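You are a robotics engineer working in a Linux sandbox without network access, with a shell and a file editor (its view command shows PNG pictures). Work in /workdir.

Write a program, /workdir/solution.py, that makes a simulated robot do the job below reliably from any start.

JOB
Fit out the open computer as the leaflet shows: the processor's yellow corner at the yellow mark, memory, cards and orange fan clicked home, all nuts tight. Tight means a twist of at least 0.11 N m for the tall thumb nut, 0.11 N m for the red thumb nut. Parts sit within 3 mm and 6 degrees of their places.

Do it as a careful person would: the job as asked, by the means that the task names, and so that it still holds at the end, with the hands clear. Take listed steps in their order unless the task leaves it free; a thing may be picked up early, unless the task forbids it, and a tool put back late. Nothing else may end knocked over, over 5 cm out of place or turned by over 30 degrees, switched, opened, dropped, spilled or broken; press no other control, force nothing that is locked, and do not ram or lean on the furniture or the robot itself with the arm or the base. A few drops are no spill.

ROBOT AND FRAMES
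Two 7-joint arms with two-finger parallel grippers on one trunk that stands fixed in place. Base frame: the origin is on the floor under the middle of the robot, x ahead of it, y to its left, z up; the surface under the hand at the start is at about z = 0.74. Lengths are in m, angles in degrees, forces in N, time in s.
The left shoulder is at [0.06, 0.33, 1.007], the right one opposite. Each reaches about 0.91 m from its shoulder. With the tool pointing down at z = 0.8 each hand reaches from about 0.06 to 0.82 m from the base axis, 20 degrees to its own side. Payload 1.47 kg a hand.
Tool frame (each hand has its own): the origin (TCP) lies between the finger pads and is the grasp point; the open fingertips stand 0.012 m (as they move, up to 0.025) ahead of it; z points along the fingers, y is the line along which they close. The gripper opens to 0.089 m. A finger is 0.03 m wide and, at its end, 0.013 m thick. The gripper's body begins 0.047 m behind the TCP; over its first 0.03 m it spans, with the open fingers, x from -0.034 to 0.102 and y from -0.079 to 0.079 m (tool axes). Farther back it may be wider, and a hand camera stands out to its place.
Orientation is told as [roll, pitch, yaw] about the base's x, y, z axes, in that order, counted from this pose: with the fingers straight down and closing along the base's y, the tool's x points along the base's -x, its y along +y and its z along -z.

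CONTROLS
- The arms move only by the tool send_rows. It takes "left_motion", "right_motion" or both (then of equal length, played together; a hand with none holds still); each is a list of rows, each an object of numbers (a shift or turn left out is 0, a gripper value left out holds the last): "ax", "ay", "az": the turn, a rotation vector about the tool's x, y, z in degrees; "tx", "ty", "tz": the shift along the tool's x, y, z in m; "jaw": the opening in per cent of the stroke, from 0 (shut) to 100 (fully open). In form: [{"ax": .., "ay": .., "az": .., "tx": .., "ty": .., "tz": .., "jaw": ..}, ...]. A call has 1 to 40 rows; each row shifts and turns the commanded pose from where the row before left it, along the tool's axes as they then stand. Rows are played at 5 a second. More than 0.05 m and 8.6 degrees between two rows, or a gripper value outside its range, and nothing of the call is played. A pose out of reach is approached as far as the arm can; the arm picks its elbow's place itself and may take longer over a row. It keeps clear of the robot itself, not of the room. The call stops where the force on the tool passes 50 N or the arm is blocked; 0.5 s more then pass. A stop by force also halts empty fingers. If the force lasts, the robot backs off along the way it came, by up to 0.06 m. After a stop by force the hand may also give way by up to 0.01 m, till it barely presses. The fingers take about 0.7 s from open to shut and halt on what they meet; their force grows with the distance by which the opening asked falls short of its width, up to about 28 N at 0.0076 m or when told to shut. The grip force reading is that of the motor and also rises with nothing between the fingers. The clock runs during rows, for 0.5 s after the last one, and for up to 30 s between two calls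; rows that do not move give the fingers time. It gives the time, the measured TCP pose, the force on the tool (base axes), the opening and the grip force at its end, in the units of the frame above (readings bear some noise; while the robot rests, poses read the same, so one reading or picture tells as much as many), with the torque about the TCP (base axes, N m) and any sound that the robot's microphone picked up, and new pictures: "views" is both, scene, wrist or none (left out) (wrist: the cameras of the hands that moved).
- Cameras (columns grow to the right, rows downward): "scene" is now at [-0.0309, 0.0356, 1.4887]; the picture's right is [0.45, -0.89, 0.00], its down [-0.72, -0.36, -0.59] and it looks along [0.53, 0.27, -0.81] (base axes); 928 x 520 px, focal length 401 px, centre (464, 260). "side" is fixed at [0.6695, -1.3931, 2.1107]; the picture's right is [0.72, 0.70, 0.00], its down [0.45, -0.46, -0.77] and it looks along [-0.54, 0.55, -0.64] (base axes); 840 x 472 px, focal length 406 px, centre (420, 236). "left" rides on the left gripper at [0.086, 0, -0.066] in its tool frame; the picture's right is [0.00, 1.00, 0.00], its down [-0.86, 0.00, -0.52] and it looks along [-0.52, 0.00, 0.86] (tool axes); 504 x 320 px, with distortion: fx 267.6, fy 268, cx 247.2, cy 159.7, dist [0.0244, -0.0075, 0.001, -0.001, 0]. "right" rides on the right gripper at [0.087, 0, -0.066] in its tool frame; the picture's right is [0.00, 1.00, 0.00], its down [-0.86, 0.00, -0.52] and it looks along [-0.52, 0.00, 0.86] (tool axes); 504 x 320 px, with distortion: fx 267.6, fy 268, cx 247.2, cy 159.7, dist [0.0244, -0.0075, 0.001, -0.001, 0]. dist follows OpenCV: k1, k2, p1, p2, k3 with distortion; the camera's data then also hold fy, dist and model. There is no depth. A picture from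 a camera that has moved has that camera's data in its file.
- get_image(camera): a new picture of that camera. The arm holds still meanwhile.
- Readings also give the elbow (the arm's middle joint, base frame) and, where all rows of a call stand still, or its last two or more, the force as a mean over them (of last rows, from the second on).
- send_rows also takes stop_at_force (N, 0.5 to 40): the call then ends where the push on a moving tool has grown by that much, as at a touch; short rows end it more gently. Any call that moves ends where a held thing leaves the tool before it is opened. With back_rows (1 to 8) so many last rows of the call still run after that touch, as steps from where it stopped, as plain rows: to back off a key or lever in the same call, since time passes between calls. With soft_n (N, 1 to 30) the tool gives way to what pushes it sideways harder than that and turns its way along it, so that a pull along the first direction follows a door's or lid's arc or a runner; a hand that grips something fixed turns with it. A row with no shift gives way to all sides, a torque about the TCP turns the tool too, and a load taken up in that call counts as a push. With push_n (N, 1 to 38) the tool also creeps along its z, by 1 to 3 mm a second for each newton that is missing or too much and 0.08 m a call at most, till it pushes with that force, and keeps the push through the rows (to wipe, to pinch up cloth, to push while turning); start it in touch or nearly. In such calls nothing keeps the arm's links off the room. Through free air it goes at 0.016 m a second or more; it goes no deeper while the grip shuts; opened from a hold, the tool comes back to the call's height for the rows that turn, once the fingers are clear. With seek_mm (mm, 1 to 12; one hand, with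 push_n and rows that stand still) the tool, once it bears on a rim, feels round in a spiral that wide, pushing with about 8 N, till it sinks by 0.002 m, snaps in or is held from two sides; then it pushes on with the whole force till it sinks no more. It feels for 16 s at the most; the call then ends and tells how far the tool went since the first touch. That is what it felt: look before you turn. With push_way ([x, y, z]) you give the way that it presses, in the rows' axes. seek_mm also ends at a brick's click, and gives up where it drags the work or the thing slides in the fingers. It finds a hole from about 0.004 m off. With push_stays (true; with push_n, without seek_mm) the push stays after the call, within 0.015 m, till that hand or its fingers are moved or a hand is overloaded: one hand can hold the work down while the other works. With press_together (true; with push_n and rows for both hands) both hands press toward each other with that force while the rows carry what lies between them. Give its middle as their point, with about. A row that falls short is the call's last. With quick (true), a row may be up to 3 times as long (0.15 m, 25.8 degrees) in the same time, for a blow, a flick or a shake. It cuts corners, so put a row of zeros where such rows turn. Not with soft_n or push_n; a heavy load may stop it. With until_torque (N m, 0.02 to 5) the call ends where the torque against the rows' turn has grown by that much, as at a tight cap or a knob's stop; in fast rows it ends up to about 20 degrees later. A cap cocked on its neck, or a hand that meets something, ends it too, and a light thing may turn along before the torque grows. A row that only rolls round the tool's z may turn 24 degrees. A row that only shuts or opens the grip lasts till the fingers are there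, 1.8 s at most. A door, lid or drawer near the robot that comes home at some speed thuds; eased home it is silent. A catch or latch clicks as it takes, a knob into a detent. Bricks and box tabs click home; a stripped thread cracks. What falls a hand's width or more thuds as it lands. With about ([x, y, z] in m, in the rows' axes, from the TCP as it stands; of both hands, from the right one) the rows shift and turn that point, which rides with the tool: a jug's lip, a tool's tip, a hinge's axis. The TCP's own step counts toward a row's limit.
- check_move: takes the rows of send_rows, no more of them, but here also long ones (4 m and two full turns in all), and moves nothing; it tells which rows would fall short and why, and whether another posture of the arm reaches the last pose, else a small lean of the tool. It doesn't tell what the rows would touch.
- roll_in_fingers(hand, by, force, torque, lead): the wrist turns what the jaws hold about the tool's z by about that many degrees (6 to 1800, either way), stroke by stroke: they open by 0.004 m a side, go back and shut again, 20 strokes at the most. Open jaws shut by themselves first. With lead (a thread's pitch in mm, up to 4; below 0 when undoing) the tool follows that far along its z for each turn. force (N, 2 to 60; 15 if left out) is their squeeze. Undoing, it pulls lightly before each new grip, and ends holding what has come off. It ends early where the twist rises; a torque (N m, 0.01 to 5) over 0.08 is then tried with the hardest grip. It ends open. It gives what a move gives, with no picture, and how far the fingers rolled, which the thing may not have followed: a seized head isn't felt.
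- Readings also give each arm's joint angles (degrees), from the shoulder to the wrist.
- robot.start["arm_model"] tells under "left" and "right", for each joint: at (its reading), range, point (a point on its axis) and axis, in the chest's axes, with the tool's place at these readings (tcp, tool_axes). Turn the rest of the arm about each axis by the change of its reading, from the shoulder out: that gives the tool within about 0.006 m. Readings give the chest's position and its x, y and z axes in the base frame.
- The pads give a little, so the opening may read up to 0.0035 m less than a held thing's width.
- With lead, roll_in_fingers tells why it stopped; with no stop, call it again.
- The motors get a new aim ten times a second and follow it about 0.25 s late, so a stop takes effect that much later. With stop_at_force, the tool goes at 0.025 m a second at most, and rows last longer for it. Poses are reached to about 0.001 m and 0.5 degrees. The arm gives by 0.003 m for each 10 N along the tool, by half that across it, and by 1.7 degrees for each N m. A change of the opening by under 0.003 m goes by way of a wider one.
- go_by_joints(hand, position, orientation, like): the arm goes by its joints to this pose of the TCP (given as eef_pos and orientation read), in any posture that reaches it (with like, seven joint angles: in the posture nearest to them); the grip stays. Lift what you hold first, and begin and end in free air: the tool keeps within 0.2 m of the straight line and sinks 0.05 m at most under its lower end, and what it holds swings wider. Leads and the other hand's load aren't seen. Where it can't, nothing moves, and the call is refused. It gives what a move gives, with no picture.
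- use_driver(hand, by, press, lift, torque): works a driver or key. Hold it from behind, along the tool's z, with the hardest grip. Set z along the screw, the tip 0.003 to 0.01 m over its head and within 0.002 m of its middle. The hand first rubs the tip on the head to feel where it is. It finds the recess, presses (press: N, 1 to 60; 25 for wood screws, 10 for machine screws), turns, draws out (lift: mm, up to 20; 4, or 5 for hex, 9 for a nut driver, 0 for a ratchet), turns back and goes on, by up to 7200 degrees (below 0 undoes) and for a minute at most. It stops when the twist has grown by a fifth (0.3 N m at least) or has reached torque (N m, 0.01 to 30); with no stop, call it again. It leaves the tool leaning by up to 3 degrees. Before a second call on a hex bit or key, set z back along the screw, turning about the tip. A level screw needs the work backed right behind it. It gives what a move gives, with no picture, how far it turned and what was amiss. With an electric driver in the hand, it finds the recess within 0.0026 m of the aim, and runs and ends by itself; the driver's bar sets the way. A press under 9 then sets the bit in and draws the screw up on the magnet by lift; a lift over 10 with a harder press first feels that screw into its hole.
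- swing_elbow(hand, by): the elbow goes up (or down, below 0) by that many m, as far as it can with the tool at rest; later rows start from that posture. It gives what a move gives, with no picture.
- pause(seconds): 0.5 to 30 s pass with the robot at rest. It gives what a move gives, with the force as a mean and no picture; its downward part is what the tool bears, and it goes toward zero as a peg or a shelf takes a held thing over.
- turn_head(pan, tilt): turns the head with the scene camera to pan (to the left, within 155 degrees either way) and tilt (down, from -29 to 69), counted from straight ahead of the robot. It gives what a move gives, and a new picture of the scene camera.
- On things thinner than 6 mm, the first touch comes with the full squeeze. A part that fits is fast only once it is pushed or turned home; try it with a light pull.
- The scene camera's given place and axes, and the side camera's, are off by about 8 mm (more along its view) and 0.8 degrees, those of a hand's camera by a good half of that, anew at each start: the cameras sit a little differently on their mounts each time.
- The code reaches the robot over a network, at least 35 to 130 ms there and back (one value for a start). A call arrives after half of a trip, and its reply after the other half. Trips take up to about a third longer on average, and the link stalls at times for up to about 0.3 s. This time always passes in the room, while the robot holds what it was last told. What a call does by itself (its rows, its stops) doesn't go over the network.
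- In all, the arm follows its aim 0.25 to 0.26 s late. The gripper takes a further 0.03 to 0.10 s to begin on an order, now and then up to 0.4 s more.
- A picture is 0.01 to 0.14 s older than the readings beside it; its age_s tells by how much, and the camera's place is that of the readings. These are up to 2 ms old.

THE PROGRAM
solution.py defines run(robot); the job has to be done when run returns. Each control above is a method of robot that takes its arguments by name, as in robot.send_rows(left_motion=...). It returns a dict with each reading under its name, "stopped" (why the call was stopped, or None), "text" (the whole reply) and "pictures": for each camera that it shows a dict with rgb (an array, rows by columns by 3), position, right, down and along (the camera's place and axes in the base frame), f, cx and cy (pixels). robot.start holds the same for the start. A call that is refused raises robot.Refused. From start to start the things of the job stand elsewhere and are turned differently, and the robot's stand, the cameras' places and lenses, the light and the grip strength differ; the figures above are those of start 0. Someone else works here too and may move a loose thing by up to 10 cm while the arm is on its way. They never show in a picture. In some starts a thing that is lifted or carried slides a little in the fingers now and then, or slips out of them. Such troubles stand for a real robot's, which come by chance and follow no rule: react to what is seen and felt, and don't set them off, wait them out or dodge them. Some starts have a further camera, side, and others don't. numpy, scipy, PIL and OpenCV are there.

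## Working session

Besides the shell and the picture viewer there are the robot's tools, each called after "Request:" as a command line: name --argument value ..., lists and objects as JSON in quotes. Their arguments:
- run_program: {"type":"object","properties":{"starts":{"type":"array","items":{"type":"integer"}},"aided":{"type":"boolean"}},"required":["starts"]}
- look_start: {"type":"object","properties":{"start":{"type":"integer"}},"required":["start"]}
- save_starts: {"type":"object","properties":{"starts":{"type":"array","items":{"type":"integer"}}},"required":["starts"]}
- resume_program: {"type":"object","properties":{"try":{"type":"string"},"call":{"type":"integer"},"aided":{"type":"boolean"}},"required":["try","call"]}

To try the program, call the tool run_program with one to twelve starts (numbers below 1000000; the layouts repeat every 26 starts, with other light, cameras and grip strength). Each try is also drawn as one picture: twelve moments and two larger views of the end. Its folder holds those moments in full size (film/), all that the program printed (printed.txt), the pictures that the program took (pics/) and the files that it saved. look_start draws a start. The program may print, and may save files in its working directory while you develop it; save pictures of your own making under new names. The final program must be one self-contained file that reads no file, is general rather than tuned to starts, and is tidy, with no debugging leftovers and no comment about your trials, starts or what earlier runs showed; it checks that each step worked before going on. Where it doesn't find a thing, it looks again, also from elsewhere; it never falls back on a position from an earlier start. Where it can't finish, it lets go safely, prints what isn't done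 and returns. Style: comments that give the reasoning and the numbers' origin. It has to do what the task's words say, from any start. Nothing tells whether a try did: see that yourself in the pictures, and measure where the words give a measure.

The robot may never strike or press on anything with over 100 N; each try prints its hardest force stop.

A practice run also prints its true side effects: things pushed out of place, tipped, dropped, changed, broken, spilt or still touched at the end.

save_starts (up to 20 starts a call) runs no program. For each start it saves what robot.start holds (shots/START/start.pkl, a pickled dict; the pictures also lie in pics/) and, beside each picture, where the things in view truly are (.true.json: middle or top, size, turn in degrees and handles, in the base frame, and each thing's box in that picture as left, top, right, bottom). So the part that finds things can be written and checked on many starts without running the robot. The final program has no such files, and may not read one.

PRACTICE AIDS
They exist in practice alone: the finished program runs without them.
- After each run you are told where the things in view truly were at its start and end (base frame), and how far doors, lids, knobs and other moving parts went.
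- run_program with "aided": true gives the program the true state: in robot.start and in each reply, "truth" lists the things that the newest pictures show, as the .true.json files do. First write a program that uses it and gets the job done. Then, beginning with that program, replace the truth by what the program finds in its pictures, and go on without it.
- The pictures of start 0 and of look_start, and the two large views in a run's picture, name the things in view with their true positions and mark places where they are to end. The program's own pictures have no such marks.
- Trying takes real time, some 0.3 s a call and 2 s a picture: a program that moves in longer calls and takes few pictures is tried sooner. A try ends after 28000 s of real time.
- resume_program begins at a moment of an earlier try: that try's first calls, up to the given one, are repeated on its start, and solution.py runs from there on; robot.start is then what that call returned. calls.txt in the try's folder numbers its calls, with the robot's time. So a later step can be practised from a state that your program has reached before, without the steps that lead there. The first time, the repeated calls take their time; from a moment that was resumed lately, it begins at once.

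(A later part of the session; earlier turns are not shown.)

```bash
cd /workdir && cat src/00_head.py src/10_geometry.py src/20_models.py src/25_colours.py
```

```text
"""Fit out the open computer as its leaflet shows.

Every thing on the table has a model made of a few coloured solids.  The hand
cameras are calibrated on the case, the models are fitted to their pictures, and
the same models keep the grippers clear of everything.  Each part is then taken
home in a loop of look, plan, act and check, so a part that was moved, has slid
or has fallen is simply found and planned for again.

Lengths are in mm and poses are 4 x 4 matrices; only class Hand speaks to the
robot, in its metres.
"""
import itertools

import cv2
import numpy as np
from scipy.spatial import ConvexHull
from scipy.spatial.transform import Rotation

cv2.setNumThreads(1)
TABLE = 740.0  # height of the table top, from the task
X, Y, Z = np.eye(3)
RANDOM = np.random.default_rng(0)
# ------------------------------------------------------------------ geometry

def pose(position=(0, 0, 0), turn=(0, 0, 0)):
    """Pose(s) from position(s) and rotation vector(s) in degrees."""
    position, turn = np.broadcast_arrays(np.asarray(position, float), np.asarray(turn, float))
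    T = np.zeros(position.shape[:-1] + (4, 4))
    rotation = Rotation.from_rotvec(turn.reshape(-1, 3).copy(), degrees=True)
    T[..., :3, :3] = rotation.as_matrix().reshape(turn.shape[:-1] + (3, 3))
    T[..., :3, 3] = position
    T[..., 3, 3] = 1
    return T


def spin(axis, degrees):
    return pose(turn=np.multiply.outer(degrees, axis))


def frame(z, y, position=(0, 0, 0)):
    """The pose whose z and y axes are the given perpendicular unit vectors."""
    T = pose(position)
    T[:3, :3] = np.column_stack([np.cross(y, z), y, z])
    return T


def inverse(T):
    out = T.copy()
    out[..., :3, :3] = np.swapaxes(T[..., :3, :3], -1, -2)
    out[..., :3, 3] = -np.einsum('...ji,...j->...i', T[..., :3, :3], T[..., :3, 3])
    return out


def apply(T, points):
    """Points (n, 3) carried by one pose or by each of a stack of poses."""
    return points @ np.swapaxes(T[..., :3, :3], -1, -2) + T[..., None, :3, 3]


def shifted(T, by):
    out = T.copy()
    out[..., :3, 3] += by
    return out


def nudged(T, step):
    """Pose(s) shifted by step[:3] and turned in place by step[3:], in base axes."""
    out = pose(turn=step[..., 3:]) @ T
    out[..., :3, 3] = T[..., :3, 3] + step[..., :3]
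    return out


def turn_of(T):
    """Rotation vector(s) of pose(s), in degrees."""
    flat = Rotation.from_matrix(T[..., :3, :3].reshape(-1, 3, 3)).as_rotvec(degrees=True)
    return flat.reshape(T.shape[:-2] + (3,))


def difference(T, start):
    """The step by which nudged() takes `start` to T."""
    return np.append((T - start)[:3, 3], turn_of(T @ inverse(start)))


def norm(v):
    return np.sqrt(np.einsum('...i,...i', v, v))


def unit(v):
    return v / (norm(v)[..., None] + 1e-12)


def angle(a, b):
    """Angle between unit vectors, in degrees."""
    return np.degrees(np.arccos(np.clip(np.sum(a * b, -1), -1, 1)))


BOX, ROD, WEDGE = range(3)


class Solids:
    """Boxes, rods (round about their z) and wedges (the half of a box at its -x -y corner)."""

    def __init__(self, T, half, kind, paint):
        self.T, self.half, self.kind, self.paint = T, half, kind, paint

    @staticmethod
    def join(many):
        return Solids(*(np.concatenate([getattr(s, name) for s in many])
                        for name in ('T', 'half', 'kind', 'paint')))

    def __getitem__(self, which):
        return Solids(self.T[which], self.half[which], self.kind[which], self.paint[which])

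    def __len__(self):
        return len(self.half)

    def at(self, T):
        return Solids(T @ self.T, self.half, self.kind, self.paint)

    def corners(self):
        signs = np.array(list(itertools.product((-1, 1), repeat=3)))
        return apply(self.T, signs * self.half[:, None])

    def contain(self, points):
        """Whether each point lies inside any of the solids."""
        p = apply(inverse(self.T), points) / self.half[:, None]
        kind = self.kind[:, None]
        return ((np.abs(p).max(-1) < 1) & ((kind != ROD) | (norm(p[..., :2]) < 1))
                & ((kind != WEDGE) | (p[..., 0] + p[..., 1] < 0))).any(0)


def cast(rays, solids):
    """Depth and index (-1 for none) of the first solid on each ray (x, y, 1) from the origin."""
    depth, index = np.full(len(rays), 1e6), np.full(len(rays), -1)
    if not len(rays):
        return depth, index
    # Only rays within the bounds of a solid's projected corners are tested against it.
    corners = solids.corners()
    ahead = corners[..., 2] > 1
    flat = corners[..., :2] / np.maximum(corners[..., 2:], 1)
    low, high = flat.min(1).astype(np.float32), flat.max(1).astype(np.float32)
    x, y = rays[:, 0].astype(np.float32), rays[:, 1].astype(np.float32)
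    near = np.flatnonzero(ahead.any(1) & (low[:, 0] < x.max()) & (high[:, 0] > x.min())
                          & (low[:, 1] < y.max()) & (high[:, 1] > y.min()))
    low, high = low[near], high[near]
    s, r = np.nonzero((x > low[:, :1]) & (x < high[:, :1]) & (y > low[:, 1:]) & (y < high[:, 1:]))
    s = near[s]
    # In a solid's own frame, scaled to the unit cube, a ray is o + t d.
    back = (inverse(solids.T)[:, :3] / solids.half[:, :, None]).transpose(1, 2, 0)
    o = back[:, 3][:, s]
    d = back[:, 0][:, s] * x[r] + back[:, 1][:, s] * y[r] + back[:, 2][:, s] + 1e-12
    middle, reach = -o / d, 1 / np.abs(d)
    enter, leave = (middle - reach).max(0), (middle + reach).min(0)
    k = np.flatnonzero(solids.kind[s] == ROD)
    a = d[0, k] ** 2 + d[1, k] ** 2
    b = -(o[0, k] * d[0, k] + o[1, k] * d[1, k]) / a
    root = np.sqrt(np.maximum(b * b - (o[0, k] ** 2 + o[1, k] ** 2 - 1) / a, 0))
    enter[k], leave[k] = np.maximum(enter[k], b - root), np.minimum(leave[k], b + root)
    k = np.flatnonzero(solids.kind[s] == WEDGE)
    slope = d[0, k] + d[1, k]
    cut = -(o[0, k] + o[1, k]) / slope
    enter[k] = np.where(slope < 0, np.maximum(enter[k], cut), enter[k])
    leave[k] = np.where(slope > 0, np.minimum(leave[k], cut), leave[k])
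    k = np.flatnonzero((enter < leave) & (enter > 0))
    np.minimum.at(depth, r[k], enter[k])
    k = k[enter[k] == depth[r[k]]]
    index[r[k]] = s[k]
    return depth, index


def clearance(moving, poses, fixed, sweep=(0, 0, 0), enough=30.0):
    """For each pose, the gap between `moving` put there and `fixed` (below 0: overlap).

    All solids count as boxes, and `moving` is smeared along its `sweep` vector (base axes).
    The gap is the widest along the 15 separating axes, and is told up to `enough`.
    """
    poses = poses.reshape(-1, 4, 4)
    out = np.full(len(poses), float(enough))
    sweep = np.broadcast_to(np.asarray(sweep, float) / 2, (len(poses), 3))
    T = poses[:, None] @ moving.T
    centre = T[..., :3, 3] + sweep[:, None]
    extent = np.einsum('pmij,mj->pmi', np.abs(T[..., :3, :3]), moving.half) + np.abs(sweep[:, None])
    other = np.einsum('fij,fj->fi', np.abs(fixed.T[:, :3, :3]), fixed.half) + enough
    near = np.ones(centre.shape[:2] + (len(fixed),), bool)
    for i in range(3):
        near &= np.abs(centre[..., i, None] - fixed.T[:, i, 3]) < extent[..., i, None] + other[:, i]
    pairs = np.argwhere(near)
    for first in range(0, len(pairs), 20000):  # in pieces, to bound the memory
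        p, m, f = pairs[first:first + 20000].T
        into = np.swapaxes(fixed.T[f, :3, :3], 1, 2)
        R = (into @ T[p, m, :3, :3]).transpose(1, 2, 0)
        c = np.einsum('nij,nj->in', into, centre[p, m] - fixed.T[f, :3, 3])
        s = np.einsum('nij,nj->in', into, sweep[p])
        a, b, A = fixed.half[f].T, moving.half[m].T, np.abs(R)
        gap = np.maximum((np.abs(c) - np.abs(s) - a - (A * b).sum(1)).max(0),
                         (np.abs((R * c[:, None]).sum(0)) - np.abs((R * s[:, None]).sum(0))
                          - b - (A * a[:, None]).sum(0)).max(0))
        for i, j in itertools.product(range(3), repeat=2):
            u, v, x, y = (i + 1) % 3, (i + 2) % 3, (j + 1) % 3, (j + 2) % 3
            wide = (np.abs(c[v] * R[u, j] - c[u] * R[v, j]) - np.abs(s[v] * R[u, j] - s[u] * R[v, j])
                    - a[u] * A[v, j] - a[v] * A[u, j] - b[x] * A[i, y] - b[y] * A[i, x])
            length = np.hypot(R[u, j], R[v, j])
            gap = np.maximum(gap, np.where(length > 0.05, wide / np.maximum(length, 0.05), -1e6))
        np.minimum.at(out, p, gap)
    return out
# -------------------------------------------------------------------- models
# All sizes were measured in the hand cameras' pictures.  A part's frame has its origin in
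# the middle of the part and, when the part is home, the axes of the case.

# A paint looks different where it faces up and where it faces sideways, so it has two shades.
SHADES, SIDE = 30, 1
(ANY, CLOTH, GREEN, BLUE, RED, YELLOW, ORANGE, WOOD, BLACK, DARK, METAL, WHITE, TEAL, GOLD,
 PRINT) = range(0, SHADES, 2)


def box(paint, x, y, z, kind=BOX):
    """Each extent is (from, to), or one number for that much to either side of 0."""
    ends = np.array([sorted(e) if np.ndim(e) else (-e, e) for e in (x, y, z)], float)
    return Solids(pose(ends.mean(1))[None], np.diff(ends).T / 2, np.array([kind]), np.array([paint]))


def rod(paint, radius, x, y, z):
    """The one coordinate that is given as (from, to) names the axis."""
    axis = [np.ndim(e) for e in (x, y, z)].index(1)
    solid = box(paint, radius, radius, np.ptp((x, y, z)[axis]) / 2, ROD)
    return solid.at(pose([np.mean(e) for e in (x, y, z)], (90 * Y, 90 * X, 0 * Z)[axis]))


def tray(paint, x, y, z, wall):
    """Four walls, given by their outer faces."""
    return Solids.join([box(paint, (x[0], x[0] + wall), y, z), box(paint, (x[1] - wall, x[1]), y, z),
                        box(paint, x, (y[0], y[0] + wall), z), box(paint, x, (y[1] - wall, y[1]), z)])


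def edges_of(half, kind):
    """Points and directions along the edges of one solid, about 4 mm apart."""
    if kind == ROD:
        turn = np.linspace(0, 2 * np.pi, int(8 + half[0]), endpoint=False)
        c, s = np.cos(turn), np.sin(turn)
        return [np.column_stack([c * half[0], s * half[0], 0 * c + z, -s, c, 0 * c])
                for z in (-half[2], half[2])]
    ring = [(-1, -1), (1, -1), (1, 1), (-1, 1)] if kind == BOX else [(-1, -1), (1, -1), (-1, 1)]
    lines = [((*a, z), (*b, z)) for a, b in zip(ring, ring[1:] + ring[:1]) for z in (-1, 1)]
    out = []
    for a, b in half * np.array(lines + [((*a, -1), (*a, 1)) for a in ring]):
        count = int(min(norm(b - a) / 4 + 0.3, 20))
        share = (np.arange(count)[:, None] + 1) / (count + 1)
        out.append(np.hstack([a + share * (b - a), np.tile(unit(b - a), (count, 1))]))
    return out


def skin_of(solids, count):
    """Points spread evenly over the outside: places, normals, paints and the area of each."""
    faces = 4 * solids.half.prod(1, keepdims=True) / solids.half
    pick = np.searchsorted(np.cumsum(faces) / faces.sum(), RANDOM.random(20 * count))
    which, axis = np.divmod(pick, 3)
    normal = np.eye(3)[axis] * RANDOM.choice((-1, 1), (len(pick), 1))
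    p = np.where(normal != 0, normal, RANDOM.uniform(-1, 1, normal.shape))
    curved = (solids.kind[which] == ROD) & (axis < 2)
    p[curved, :2] = normal[curved, :2] = unit(p[curved, :2])
    R = solids.T[which, :3, :3]
    normal = np.einsum('nij,nj->ni', R, normal)
    p = np.einsum('nij,nj->ni', R, p * solids.half[which]) + solids.T[which, :3, 3]
    keep = np.flatnonzero(solids.contain(p - 0.02 * normal) & ~solids.contain(p + 0.02 * normal))
    area = 2 * faces.sum() * len(keep) / len(p)
    # Farthest-point thinning spreads them much more evenly than chance would.
    spots, chosen = np.hstack([p, 5 * normal])[keep], [0]
    gap = norm(spots - spots[0])
    while len(chosen) < min(count, len(keep)):
        chosen.append(gap.argmax())
        gap = np.minimum(gap, norm(spots - spots[chosen[-1]]))
    keep = keep[chosen]
    return p[keep], normal[keep], solids.paint[which[keep]], area / len(keep)


def resting_sides(solids, edge_points):
    """The directions that may point up on a table: faces of the hull with the centre of mass over them."""
    hull = ConvexHull(np.vstack([edge_points, *solids[solids.kind != ROD].corners()])).equations
    centre = np.average(solids.T[:, :3, 3], 0, solids.half.prod(1))
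    feet = centre - (hull[:, :3] @ centre + hull[:, 3])[:, None] * hull[:, :3]
    return -hull[(feet @ hull[:, :3].T + hull[:, 3]).max(1) < 1e-3, :3]


class Model:
    """The solids of a thing, with sample points on their edges and on their outside."""

    def __init__(self, name, solids, points=160, loose=True, yaw=180):
        self.name, self.solids, self.loose, self.yaw = name, Solids.join(solids), loose, yaw
        edges = [np.vstack(edges_of(h, k)) for h, k in zip(self.solids.half, self.solids.kind)]
        self.edge_point = np.vstack([apply(T, e[:, :3]) for T, e in zip(self.solids.T, edges)])
        self.edge_way = np.vstack([e[:, 3:] @ T[:3, :3].T for T, e in zip(self.solids.T, edges)])
        self.skin, self.normal, self.paint, self.area = skin_of(self.solids, points)
        self.shades = np.union1d(self.paint, self.paint + SIDE)
        self.corners = self.solids.corners().reshape(-1, 3)
        self.radius = norm(self.corners).max()
        self.ups = resting_sides(self.solids, self.edge_point) if loose else Z[None]
        # Turned about its first solid, which is its most striking one, it looks much the same.
        pivot = pose(self.solids.T[0, :3, 3])
        turns = [0 * Z, 180 * Z, 180 * X, 180 * Y, 90 * Z, -90 * Z, 90 * X, -90 * X]
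        self.lookalikes = pivot @ pose(turn=turns[:8 if loose else 1 + yaw // 180]) @ inverse(pivot)


def fitting(paint, x, y, top):
    """A glossy block on the board; its sides mirror the board's green."""
    return Solids.join([box(GREEN, x, y, (12, top - 2)), box(paint, x, y, (top - 2, top))])


SOCKET = (-81, 7.6)
CASE = Model('case', [
    box(METAL, (-165.5, 153), 135, (0, 7)),
    box(GREEN, (-162.5, 36.2), (-126, 76.2), (7, 11.7)),
    *(box(METAL, (-165.5, 153), (133.3 * s, 135.2 * s), (7, 25.2)) for s in (-1, 1)),
    box(METAL, (-165.5, -163.8), 135.2, (7, 93.6)),
    box(BLACK, (153, 165), 134.5, (0, 93.6)),
    Solids.join([
        box(BLACK, 22.4, 22.4, (12, 14)), box(GOLD, 16.35, 16.35, (14, 14.2)),
        *(box(BLACK, (11, 22.2), (20, 22.2), (12, 19)).at(spin(Z, a)) for a in (0, 90, 180, 270)),
        *(box(BLACK, (20, 22.2), (11, 22.2), (12, 19)).at(spin(Z, a)) for a in (0, 90, 180, 270)),
        *(rod(paint, 2.3, x, 0, z) for x in (-50, 50) for paint, z in ((GREEN, (12, 31)), (METAL, (31, 33))))
    ]).at(pose((*SOCKET, 0))),
    box(YELLOW, (-115.5, -97.3), (-26.8, -8.7), (11.7, 12.2), WEDGE),
    *(rod(paint, 2.6, -111 + 12 * k, 55.8, z) for k in range(6) for paint, z in ((GREEN, (12, 20)), (METAL, (20, 21)))),
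    *(fitting(BLUE, (x - 4.55, x + 4.55), (-62.6, 77.7), 18.5) for x in (-1.7, 22.3)),
    fitting(WHITE, (-126.7, -35.2), (-73.2, -64.2), 18.4),
    fitting(WHITE, (-126.7, -97.3), (-117.3, -108.3), 18.4),
    fitting(DARK, (-20.2, 14), (-115.5, -86.4), 17.8),
    fitting(METAL, (-163.8, -152.2), (-41.3, 60.5), 29.5),
    *(tray(BLACK, (40.7, 148), (y - 8.4, y + 8.4), (7, 32), 2.6) for y in (45.7, 69.7, 93.7)),
    *(box(BLACK, (43, 146), (y - 6, y + 6), (7, 7.1)) for y in (45.7, 69.7, 93.7)),
    *(tray(BLACK, (105.3, 137.4), (y - 33.7, y + 33.7), (7, 27.2), 2.8) for y in (-16.4, -92.9)),
    *(rod(METAL, radius, 66.3, y, z) for y in (21.5, 117.9) for radius, z in ((4.4, (7, 77)), (2.5, (77, 93)))),
    tray(METAL, (-160, -1.7), (77.8, 126), (7, 24), 3)], points=700, loose=False)

PROCESSOR = Model('processor', [
    box(GREEN, 19, 19, (-2.25, -0.75)), box(WHITE, 16.5, 16.5, (-0.75, 2.25)),
    box(YELLOW, (-16.3, -3.8), (-16.3, -3.8), (2, 2.3), WEDGE)])
SINK = Model('heat sink', [
    box(METAL, 27, 27, (-11, 17.6)), box(METAL, 60, 9, (-12.5, -10.5)), box(ORANGE, 18, 18, (-17.5, -12.5)),
    *(rod(BLACK, 2.6, x, 0, (-12.55, -10.45)) for x in (-50, 50))])
TALL_NUT = Model('tall thumb nut', [
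    rod(GOLD, 8.7, 0, 0, (12, 23)), rod(GOLD, 5.1, 0, 0, (-23.5, 12)), rod(BLACK, 2.5, 0, 0, (-23.55, -22))])
RED_NUT = Model('red thumb nut', [
    rod(RED, 10.5, 0, 0, (-0.6, 9.5)), rod(RED, 6.6, 0, 0, (-10, -0.6)), rod(BLACK, 2.5, 0, 0, (-10.05, -9))])
TOP_FAN = Model('orange fan', [box(BLACK, 29.7, 29.7, (-9.5, 9.2)), rod(ORANGE, 27, 0, 0, (0, 9.4))])
MEMORY = Model('memory stick', [
    box(BLUE, 3.1, 66.2, (-9, 16.5)), box(GREEN, 0.8, 66.2, (-16.5, -9)),
    box(WHITE, 3.15, 20.5, (-3, 9.8))])
GRAPHICS = Model('graphics card', [
    box(RED, (-72, 73), (4.8, 6.4), (-24.6, 27.7)), box(GOLD, (-33.9, 49.1), (4.8, 6.4), (-32, -24.6)),
    box(METAL, (-73, -72), (-8.7, 8), (-24.6, 32)), box(RED, (-42, 52), (-8.3, 4.8), (-20, 24.6)),
    rod(BLACK, 18.5, 4.7, (-8.4, 0), 2)])
NETWORK = Model('network card', [
    box(GREEN, (-35.5, 36.5), (4.8, 6.4), (-24.6, 28)), box(GOLD, (2, 23.2), (4.8, 6.4), (-32, -24.6)),
    box(METAL, (-36.5, -35.5), (-8.7, 8), (-24.6, 32)), box(DARK, (-1.9, 24), (-1.6, 4.8), (-2.4, 23.3)),
    box(METAL, (-35.5, -17.7), (-7.8, 4.8), (-12.3, 1.2))])
CASE_FAN = Model('case fan', [box(BLACK, 12.2, 29.5, 29.6), rod(METAL, 11.5, (-12.4, 12.4), 0, 0)])
DISK = Model('disk drive', [
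    box(METAL, 50, 4.7, 35), box(WHITE, 36, 4.75, (-20, 13)), box(TEAL, 36, 4.75, (13, 25))])
BAR = Model('clamp bar', [box(YELLOW, 9, 60, 5), *(rod(BLACK, 2.8, 0, y, (-5.05, 5.05)) for y in (-48.2, 48.2))])
SUPPLY = Model('power supply', [box(DARK, 74.8, 20, 41), box(WHITE, 35.5, 20.05, (-12.7, 27))])

RACK = Model('rack', [
    box(WOOD, 143.5, 80.5, (0, 10.5)),
    *(box(WOOD, (x - 4.5, x + 4.5), 70, (10, 18.5)) for x in (-126.5, -84.5)),
    *(box(WOOD, (x - 8, x + 8), (46 * s, 63 * s), (10, 30)) for x in (-126.5, -84.5) for s in (-1, 1)),
    box(WOOD, (-46, -37), (-15.5, 18.5), (10, 18.5)), box(WOOD, (-57, -38), (45.5, 56.5), (10, 19)),
    box(WOOD, (-4, 5), 48, (10, 18.5)), box(WOOD, (-14, -6), 41, (10, 23)),
    *(box(WOOD, (x - 8.5, x + 8.5), 54, (10, 25.7)) for x in (42.3, 84.3, 126.3))], points=300, loose=False)
PEG_BOARD = Model('peg board', [box(WOOD, 110, 24.8, (0, 9.7)), box(WOOD, (75, 95.5), 10, (9.7, 18))], loose=False)
LEAFLET = Model('leaflet', [
    box(WHITE, (0, 4), 209, (4, 340)).at(spin(Y, 30)), box(PRINT, (-0.1, 1), 200, (13, 330)).at(spin(Y, 30)),
    box(WHITE, (0, 180), 209, (0, 4))], points=400, loose=False, yaw=15)
# Where parts normally stand in the rack; a search begins there as well as everywhere else.
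RACK_SLOTS = {MEMORY: pose([(-126.8, 0, 28), (-84.8, 0, 28)]), NETWORK: pose([(-48.8, 13, 44)], -90 * Z),
              GRAPHICS: pose([(-6.2, 7.5, 44)], -90 * Z), DISK: pose([(x, 0, 47) for x in (42.5, 84.5, 126.5)], 90 * Z)}


def fingertip(width):
    """How far the fingertips stand ahead of the TCP; they swing on 55 mm links."""
    return np.sqrt(55 ** 2 - (width / 2 - 9.035) ** 2) - 30.039


def fingers(width):
    y, tip = width / 2, fingertip(width)
    one = Solids.join([box(ANY, 16, (y, y + 6), (tip - 41, tip)), box(ANY, 9, (y, y + 12.5), (tip - 41, tip - 5)),
                       box(ANY, 15, (y, y + 22), (tip - 52, tip - 35)),
                       box(ANY, 15, (y, y + 30), (tip - 70, tip - 52))])
    return Solids.join([one, one.at(spin(Z, 180))])


def palm(width):
    """The gripper's body and the wrist's end; the knuckles swing out as the fingers open."""
    return Solids.join([box(ANY, 8, np.interp(width, (0, 20, 60, 89), (60, 68, 81, 85)), (-90, -44)),
                        box(ANY, (-27, 36), 51, (-155, -47)), box(ANY, (-57, -27), 17, (-120, -84)),
                        rod(ANY, 42, 0, 0, (-270, -155))])


CAMERA = Solids.join([box(ANY, (73, 111), 21, (-100, -67)), box(ANY, (36, 90), 17, (-128, -95))])
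# -------------------------------------------------------------------- colours
PALETTE = [
    (CLOTH, 0.90, (-0.18, 0.11, 4.84), (0.02, 0.02, 0.24)),
    (CLOTH, 0.10, (-0.18, 0.05, 4.00), (0.04, 0.05, 0.45)),
    (CLOTH + SIDE, 1.00, (-0.18, 0.11, 4.83), (0.02, 0.02, 0.23)),
    (GREEN, 0.41, (-0.70, -0.47, 4.11), (0.12, 0.08, 0.28)),
    (GREEN, 0.35, (-0.98, -0.70, 4.15), (0.08, 0.08, 0.21)),
    (GREEN, 0.24, (-0.38, -0.26, 4.41), (0.17, 0.11, 0.29)),
    (GREEN + SIDE, 0.74, (-0.49, -0.57, 3.59), (0.26, 0.23, 0.33)),
    (GREEN + SIDE, 0.26, (-0.08, -0.08, 4.57), (0.07, 0.06, 0.27)),
    (BLUE, 0.49, (-0.69, 0.59, 4.48), (0.13, 0.04, 0.25)),
    (BLUE, 0.28, (-0.45, 0.49, 4.58), (0.11, 0.08, 0.31)),
    (BLUE, 0.23, (-0.68, 0.84, 3.67), (0.18, 0.14, 0.30)),
    (BLUE + SIDE, 0.61, (0.04, 0.24, 3.24), (0.17, 0.22, 0.46)),
    (BLUE + SIDE, 0.39, (-0.53, 0.66, 3.74), (0.28, 0.17, 0.43)),
    (RED, 1.00, (1.21, -0.21, 4.29), (0.15, 0.06, 0.19)),
    (RED + SIDE, 1.00, (1.25, -0.23, 3.78), (0.26, 0.16, 0.36)),
    (YELLOW, 0.69, (0.13, -1.51, 4.88), (0.02, 0.26, 0.17)),
    (YELLOW, 0.31, (0.10, -0.82, 5.03), (0.04, 0.20, 0.18)),
    (YELLOW + SIDE, 0.52, (0.21, -0.93, 3.57), (0.12, 0.45, 0.37)),
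    (YELLOW + SIDE, 0.48, (0.13, -1.30, 4.69), (0.04, 0.40, 0.34)),
    (ORANGE, 0.43, (0.96, -0.67, 4.31), (0.14, 0.16, 0.32)),
    (ORANGE, 0.39, (0.68, -0.35, 4.84), (0.07, 0.12, 0.23)),
    (ORANGE, 0.19, (1.32, -0.18, 3.28), (0.39, 0.19, 0.36)),
    (ORANGE + SIDE, 0.44, (0.94, -0.68, 4.35), (0.13, 0.15, 0.30)),
    (ORANGE + SIDE, 0.38, (0.68, -0.35, 4.83), (0.07, 0.11, 0.22)),
    (ORANGE + SIDE, 0.18, (1.28, -0.23, 3.31), (0.37, 0.22, 0.37)),
    (WOOD, 0.25, (0.22, -0.44, 4.66), (0.03, 0.07, 0.19)),
    (WOOD, 0.20, (0.28, -0.61, 4.33), (0.04, 0.08, 0.24)),
    (WOOD, 0.35, (0.36, -0.60, 4.00), (0.06, 0.11, 0.26)),
    (WOOD, 0.20, (0.44, -0.56, 3.50), (0.08, 0.16, 0.34)),
    (WOOD + SIDE, 0.51, (0.44, -0.52, 3.41), (0.11, 0.21, 0.40)),
    (WOOD + SIDE, 0.36, (0.23, -0.48, 4.29), (0.05, 0.11, 0.31)),
    (WOOD + SIDE, 0.13, (0.02, -0.08, 4.28), (0.08, 0.11, 0.31)),
    (BLACK, 0.54, (0.05, -0.08, 3.75), (0.05, 0.05, 0.37)),
    (BLACK, 0.46, (-0.01, 0.00, 4.38), (0.04, 0.04, 0.27)),
    (BLACK + SIDE, 1.00, (-0.01, -0.03, 3.10), (0.09, 0.09, 0.51)),
    (DARK, 0.66, (-0.03, 0.02, 4.55), (0.03, 0.03, 0.30)),
    (DARK, 0.15, (-0.02, -0.02, 4.95), (0.03, 0.04, 0.20)),
    (DARK, 0.19, (0.00, -0.06, 3.93), (0.05, 0.05, 0.27)),
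    (DARK + SIDE, 0.72, (-0.10, 0.04, 3.61), (0.06, 0.05, 0.47)),
    (DARK + SIDE, 0.28, (0.10, -0.17, 3.81), (0.07, 0.10, 0.45)),
    (METAL, 0.72, (-0.02, -0.05, 4.85), (0.03, 0.04, 0.32)),
    (METAL, 0.28, (0.05, -0.19, 3.75), (0.05, 0.08, 0.45)),
    (METAL + SIDE, 0.45, (-0.06, -0.02, 4.45), (0.06, 0.08, 0.32)),
    (METAL + SIDE, 0.30, (-0.03, -0.19, 4.05), (0.08, 0.10, 0.35)),
    (METAL + SIDE, 0.25, (0.24, -0.32, 3.85), (0.25, 0.16, 0.29)),
    (WHITE, 0.80, (-0.01, -0.06, 5.07), (0.03, 0.03, 0.21)),
    (WHITE, 0.20, (0.03, -0.17, 4.33), (0.04, 0.07, 0.33)),
    (WHITE + SIDE, 0.80, (0.00, -0.05, 4.78), (0.03, 0.04, 0.34)),
    (WHITE + SIDE, 0.20, (0.05, -0.13, 4.08), (0.08, 0.11, 0.36)),
    (TEAL, 0.73, (-1.16, -0.01, 3.99), (0.17, 0.03, 0.20)),
    (TEAL, 0.27, (-0.47, -0.07, 4.09), (0.27, 0.05, 0.30)),
    (TEAL + SIDE, 0.73, (-1.15, -0.01, 4.00), (0.17, 0.03, 0.20)),
    (TEAL + SIDE, 0.27, (-0.47, -0.07, 4.09), (0.27, 0.05, 0.30)),
    (GOLD, 0.48, (0.19, -1.26, 4.57), (0.03, 0.14, 0.17)),
    (GOLD, 0.30, (0.25, -1.64, 4.50), (0.03, 0.14, 0.18)),
    (GOLD, 0.22, (0.01, -0.66, 4.54), (0.14, 0.13, 0.38)),
    (GOLD + SIDE, 0.72, (0.16, -1.21, 3.99), (0.09, 0.24, 0.23)),
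    (GOLD + SIDE, 0.28, (0.01, -0.52, 4.20), (0.06, 0.25, 0.23)),
]
CLOTH_COLOUR = np.array([100, 122, 138.0])  # pictures are balanced so that the table has this colour


def features(rgb):
    """Log red over green, log blue over green and log brightness; the 10 tames the grain of the dark."""
    c = np.log(rgb + 10.0)
    return np.stack([c[..., 0] - c[..., 1], c[..., 2] - c[..., 1], np.log(rgb.mean(-1) + 10.0)], -1)


def likelihoods():
    """For each of 64 ** 3 colours and each shade: log of how much likelier it is there than anywhere."""
    levels = np.arange(64, dtype=np.float32) * 4 + 1.5
    f = features(np.stack(np.meshgrid(levels, levels, levels, indexing='ij'), -1).reshape(-1, 3))
    density = np.full((SHADES, len(f)), 1e-4, np.float32)
    for shade, share, mean, spread in PALETTE:
        density[shade] += share / np.prod(spread) * (1 + norm((f - mean) / spread) ** 2 / 8) ** -5.5
    density[:CLOTH] = density[CLOTH:PRINT].mean(0)
    density[PRINT:] = density[GREEN:PRINT].max(0) / 1.5  # the leaflet and the room have every colour
    return np.log(0.98 * density / density[ANY] + 0.02).T.astype(np.float16, order='C')


LIKE = likelihoods()
# Only its small yellow corner tells the processor from a label or a glint, so yellow counts fivefold.
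STRESS = np.where(np.arange(SHADES) // 2 == YELLOW // 2, 5, 1).astype(np.float32)


def colour_codes(rgb):
    c = np.clip(rgb, 0, 255).astype(np.int32) >> 2
    return c[..., 0] << 12 | c[..., 1] << 6 | c[..., 2]
```

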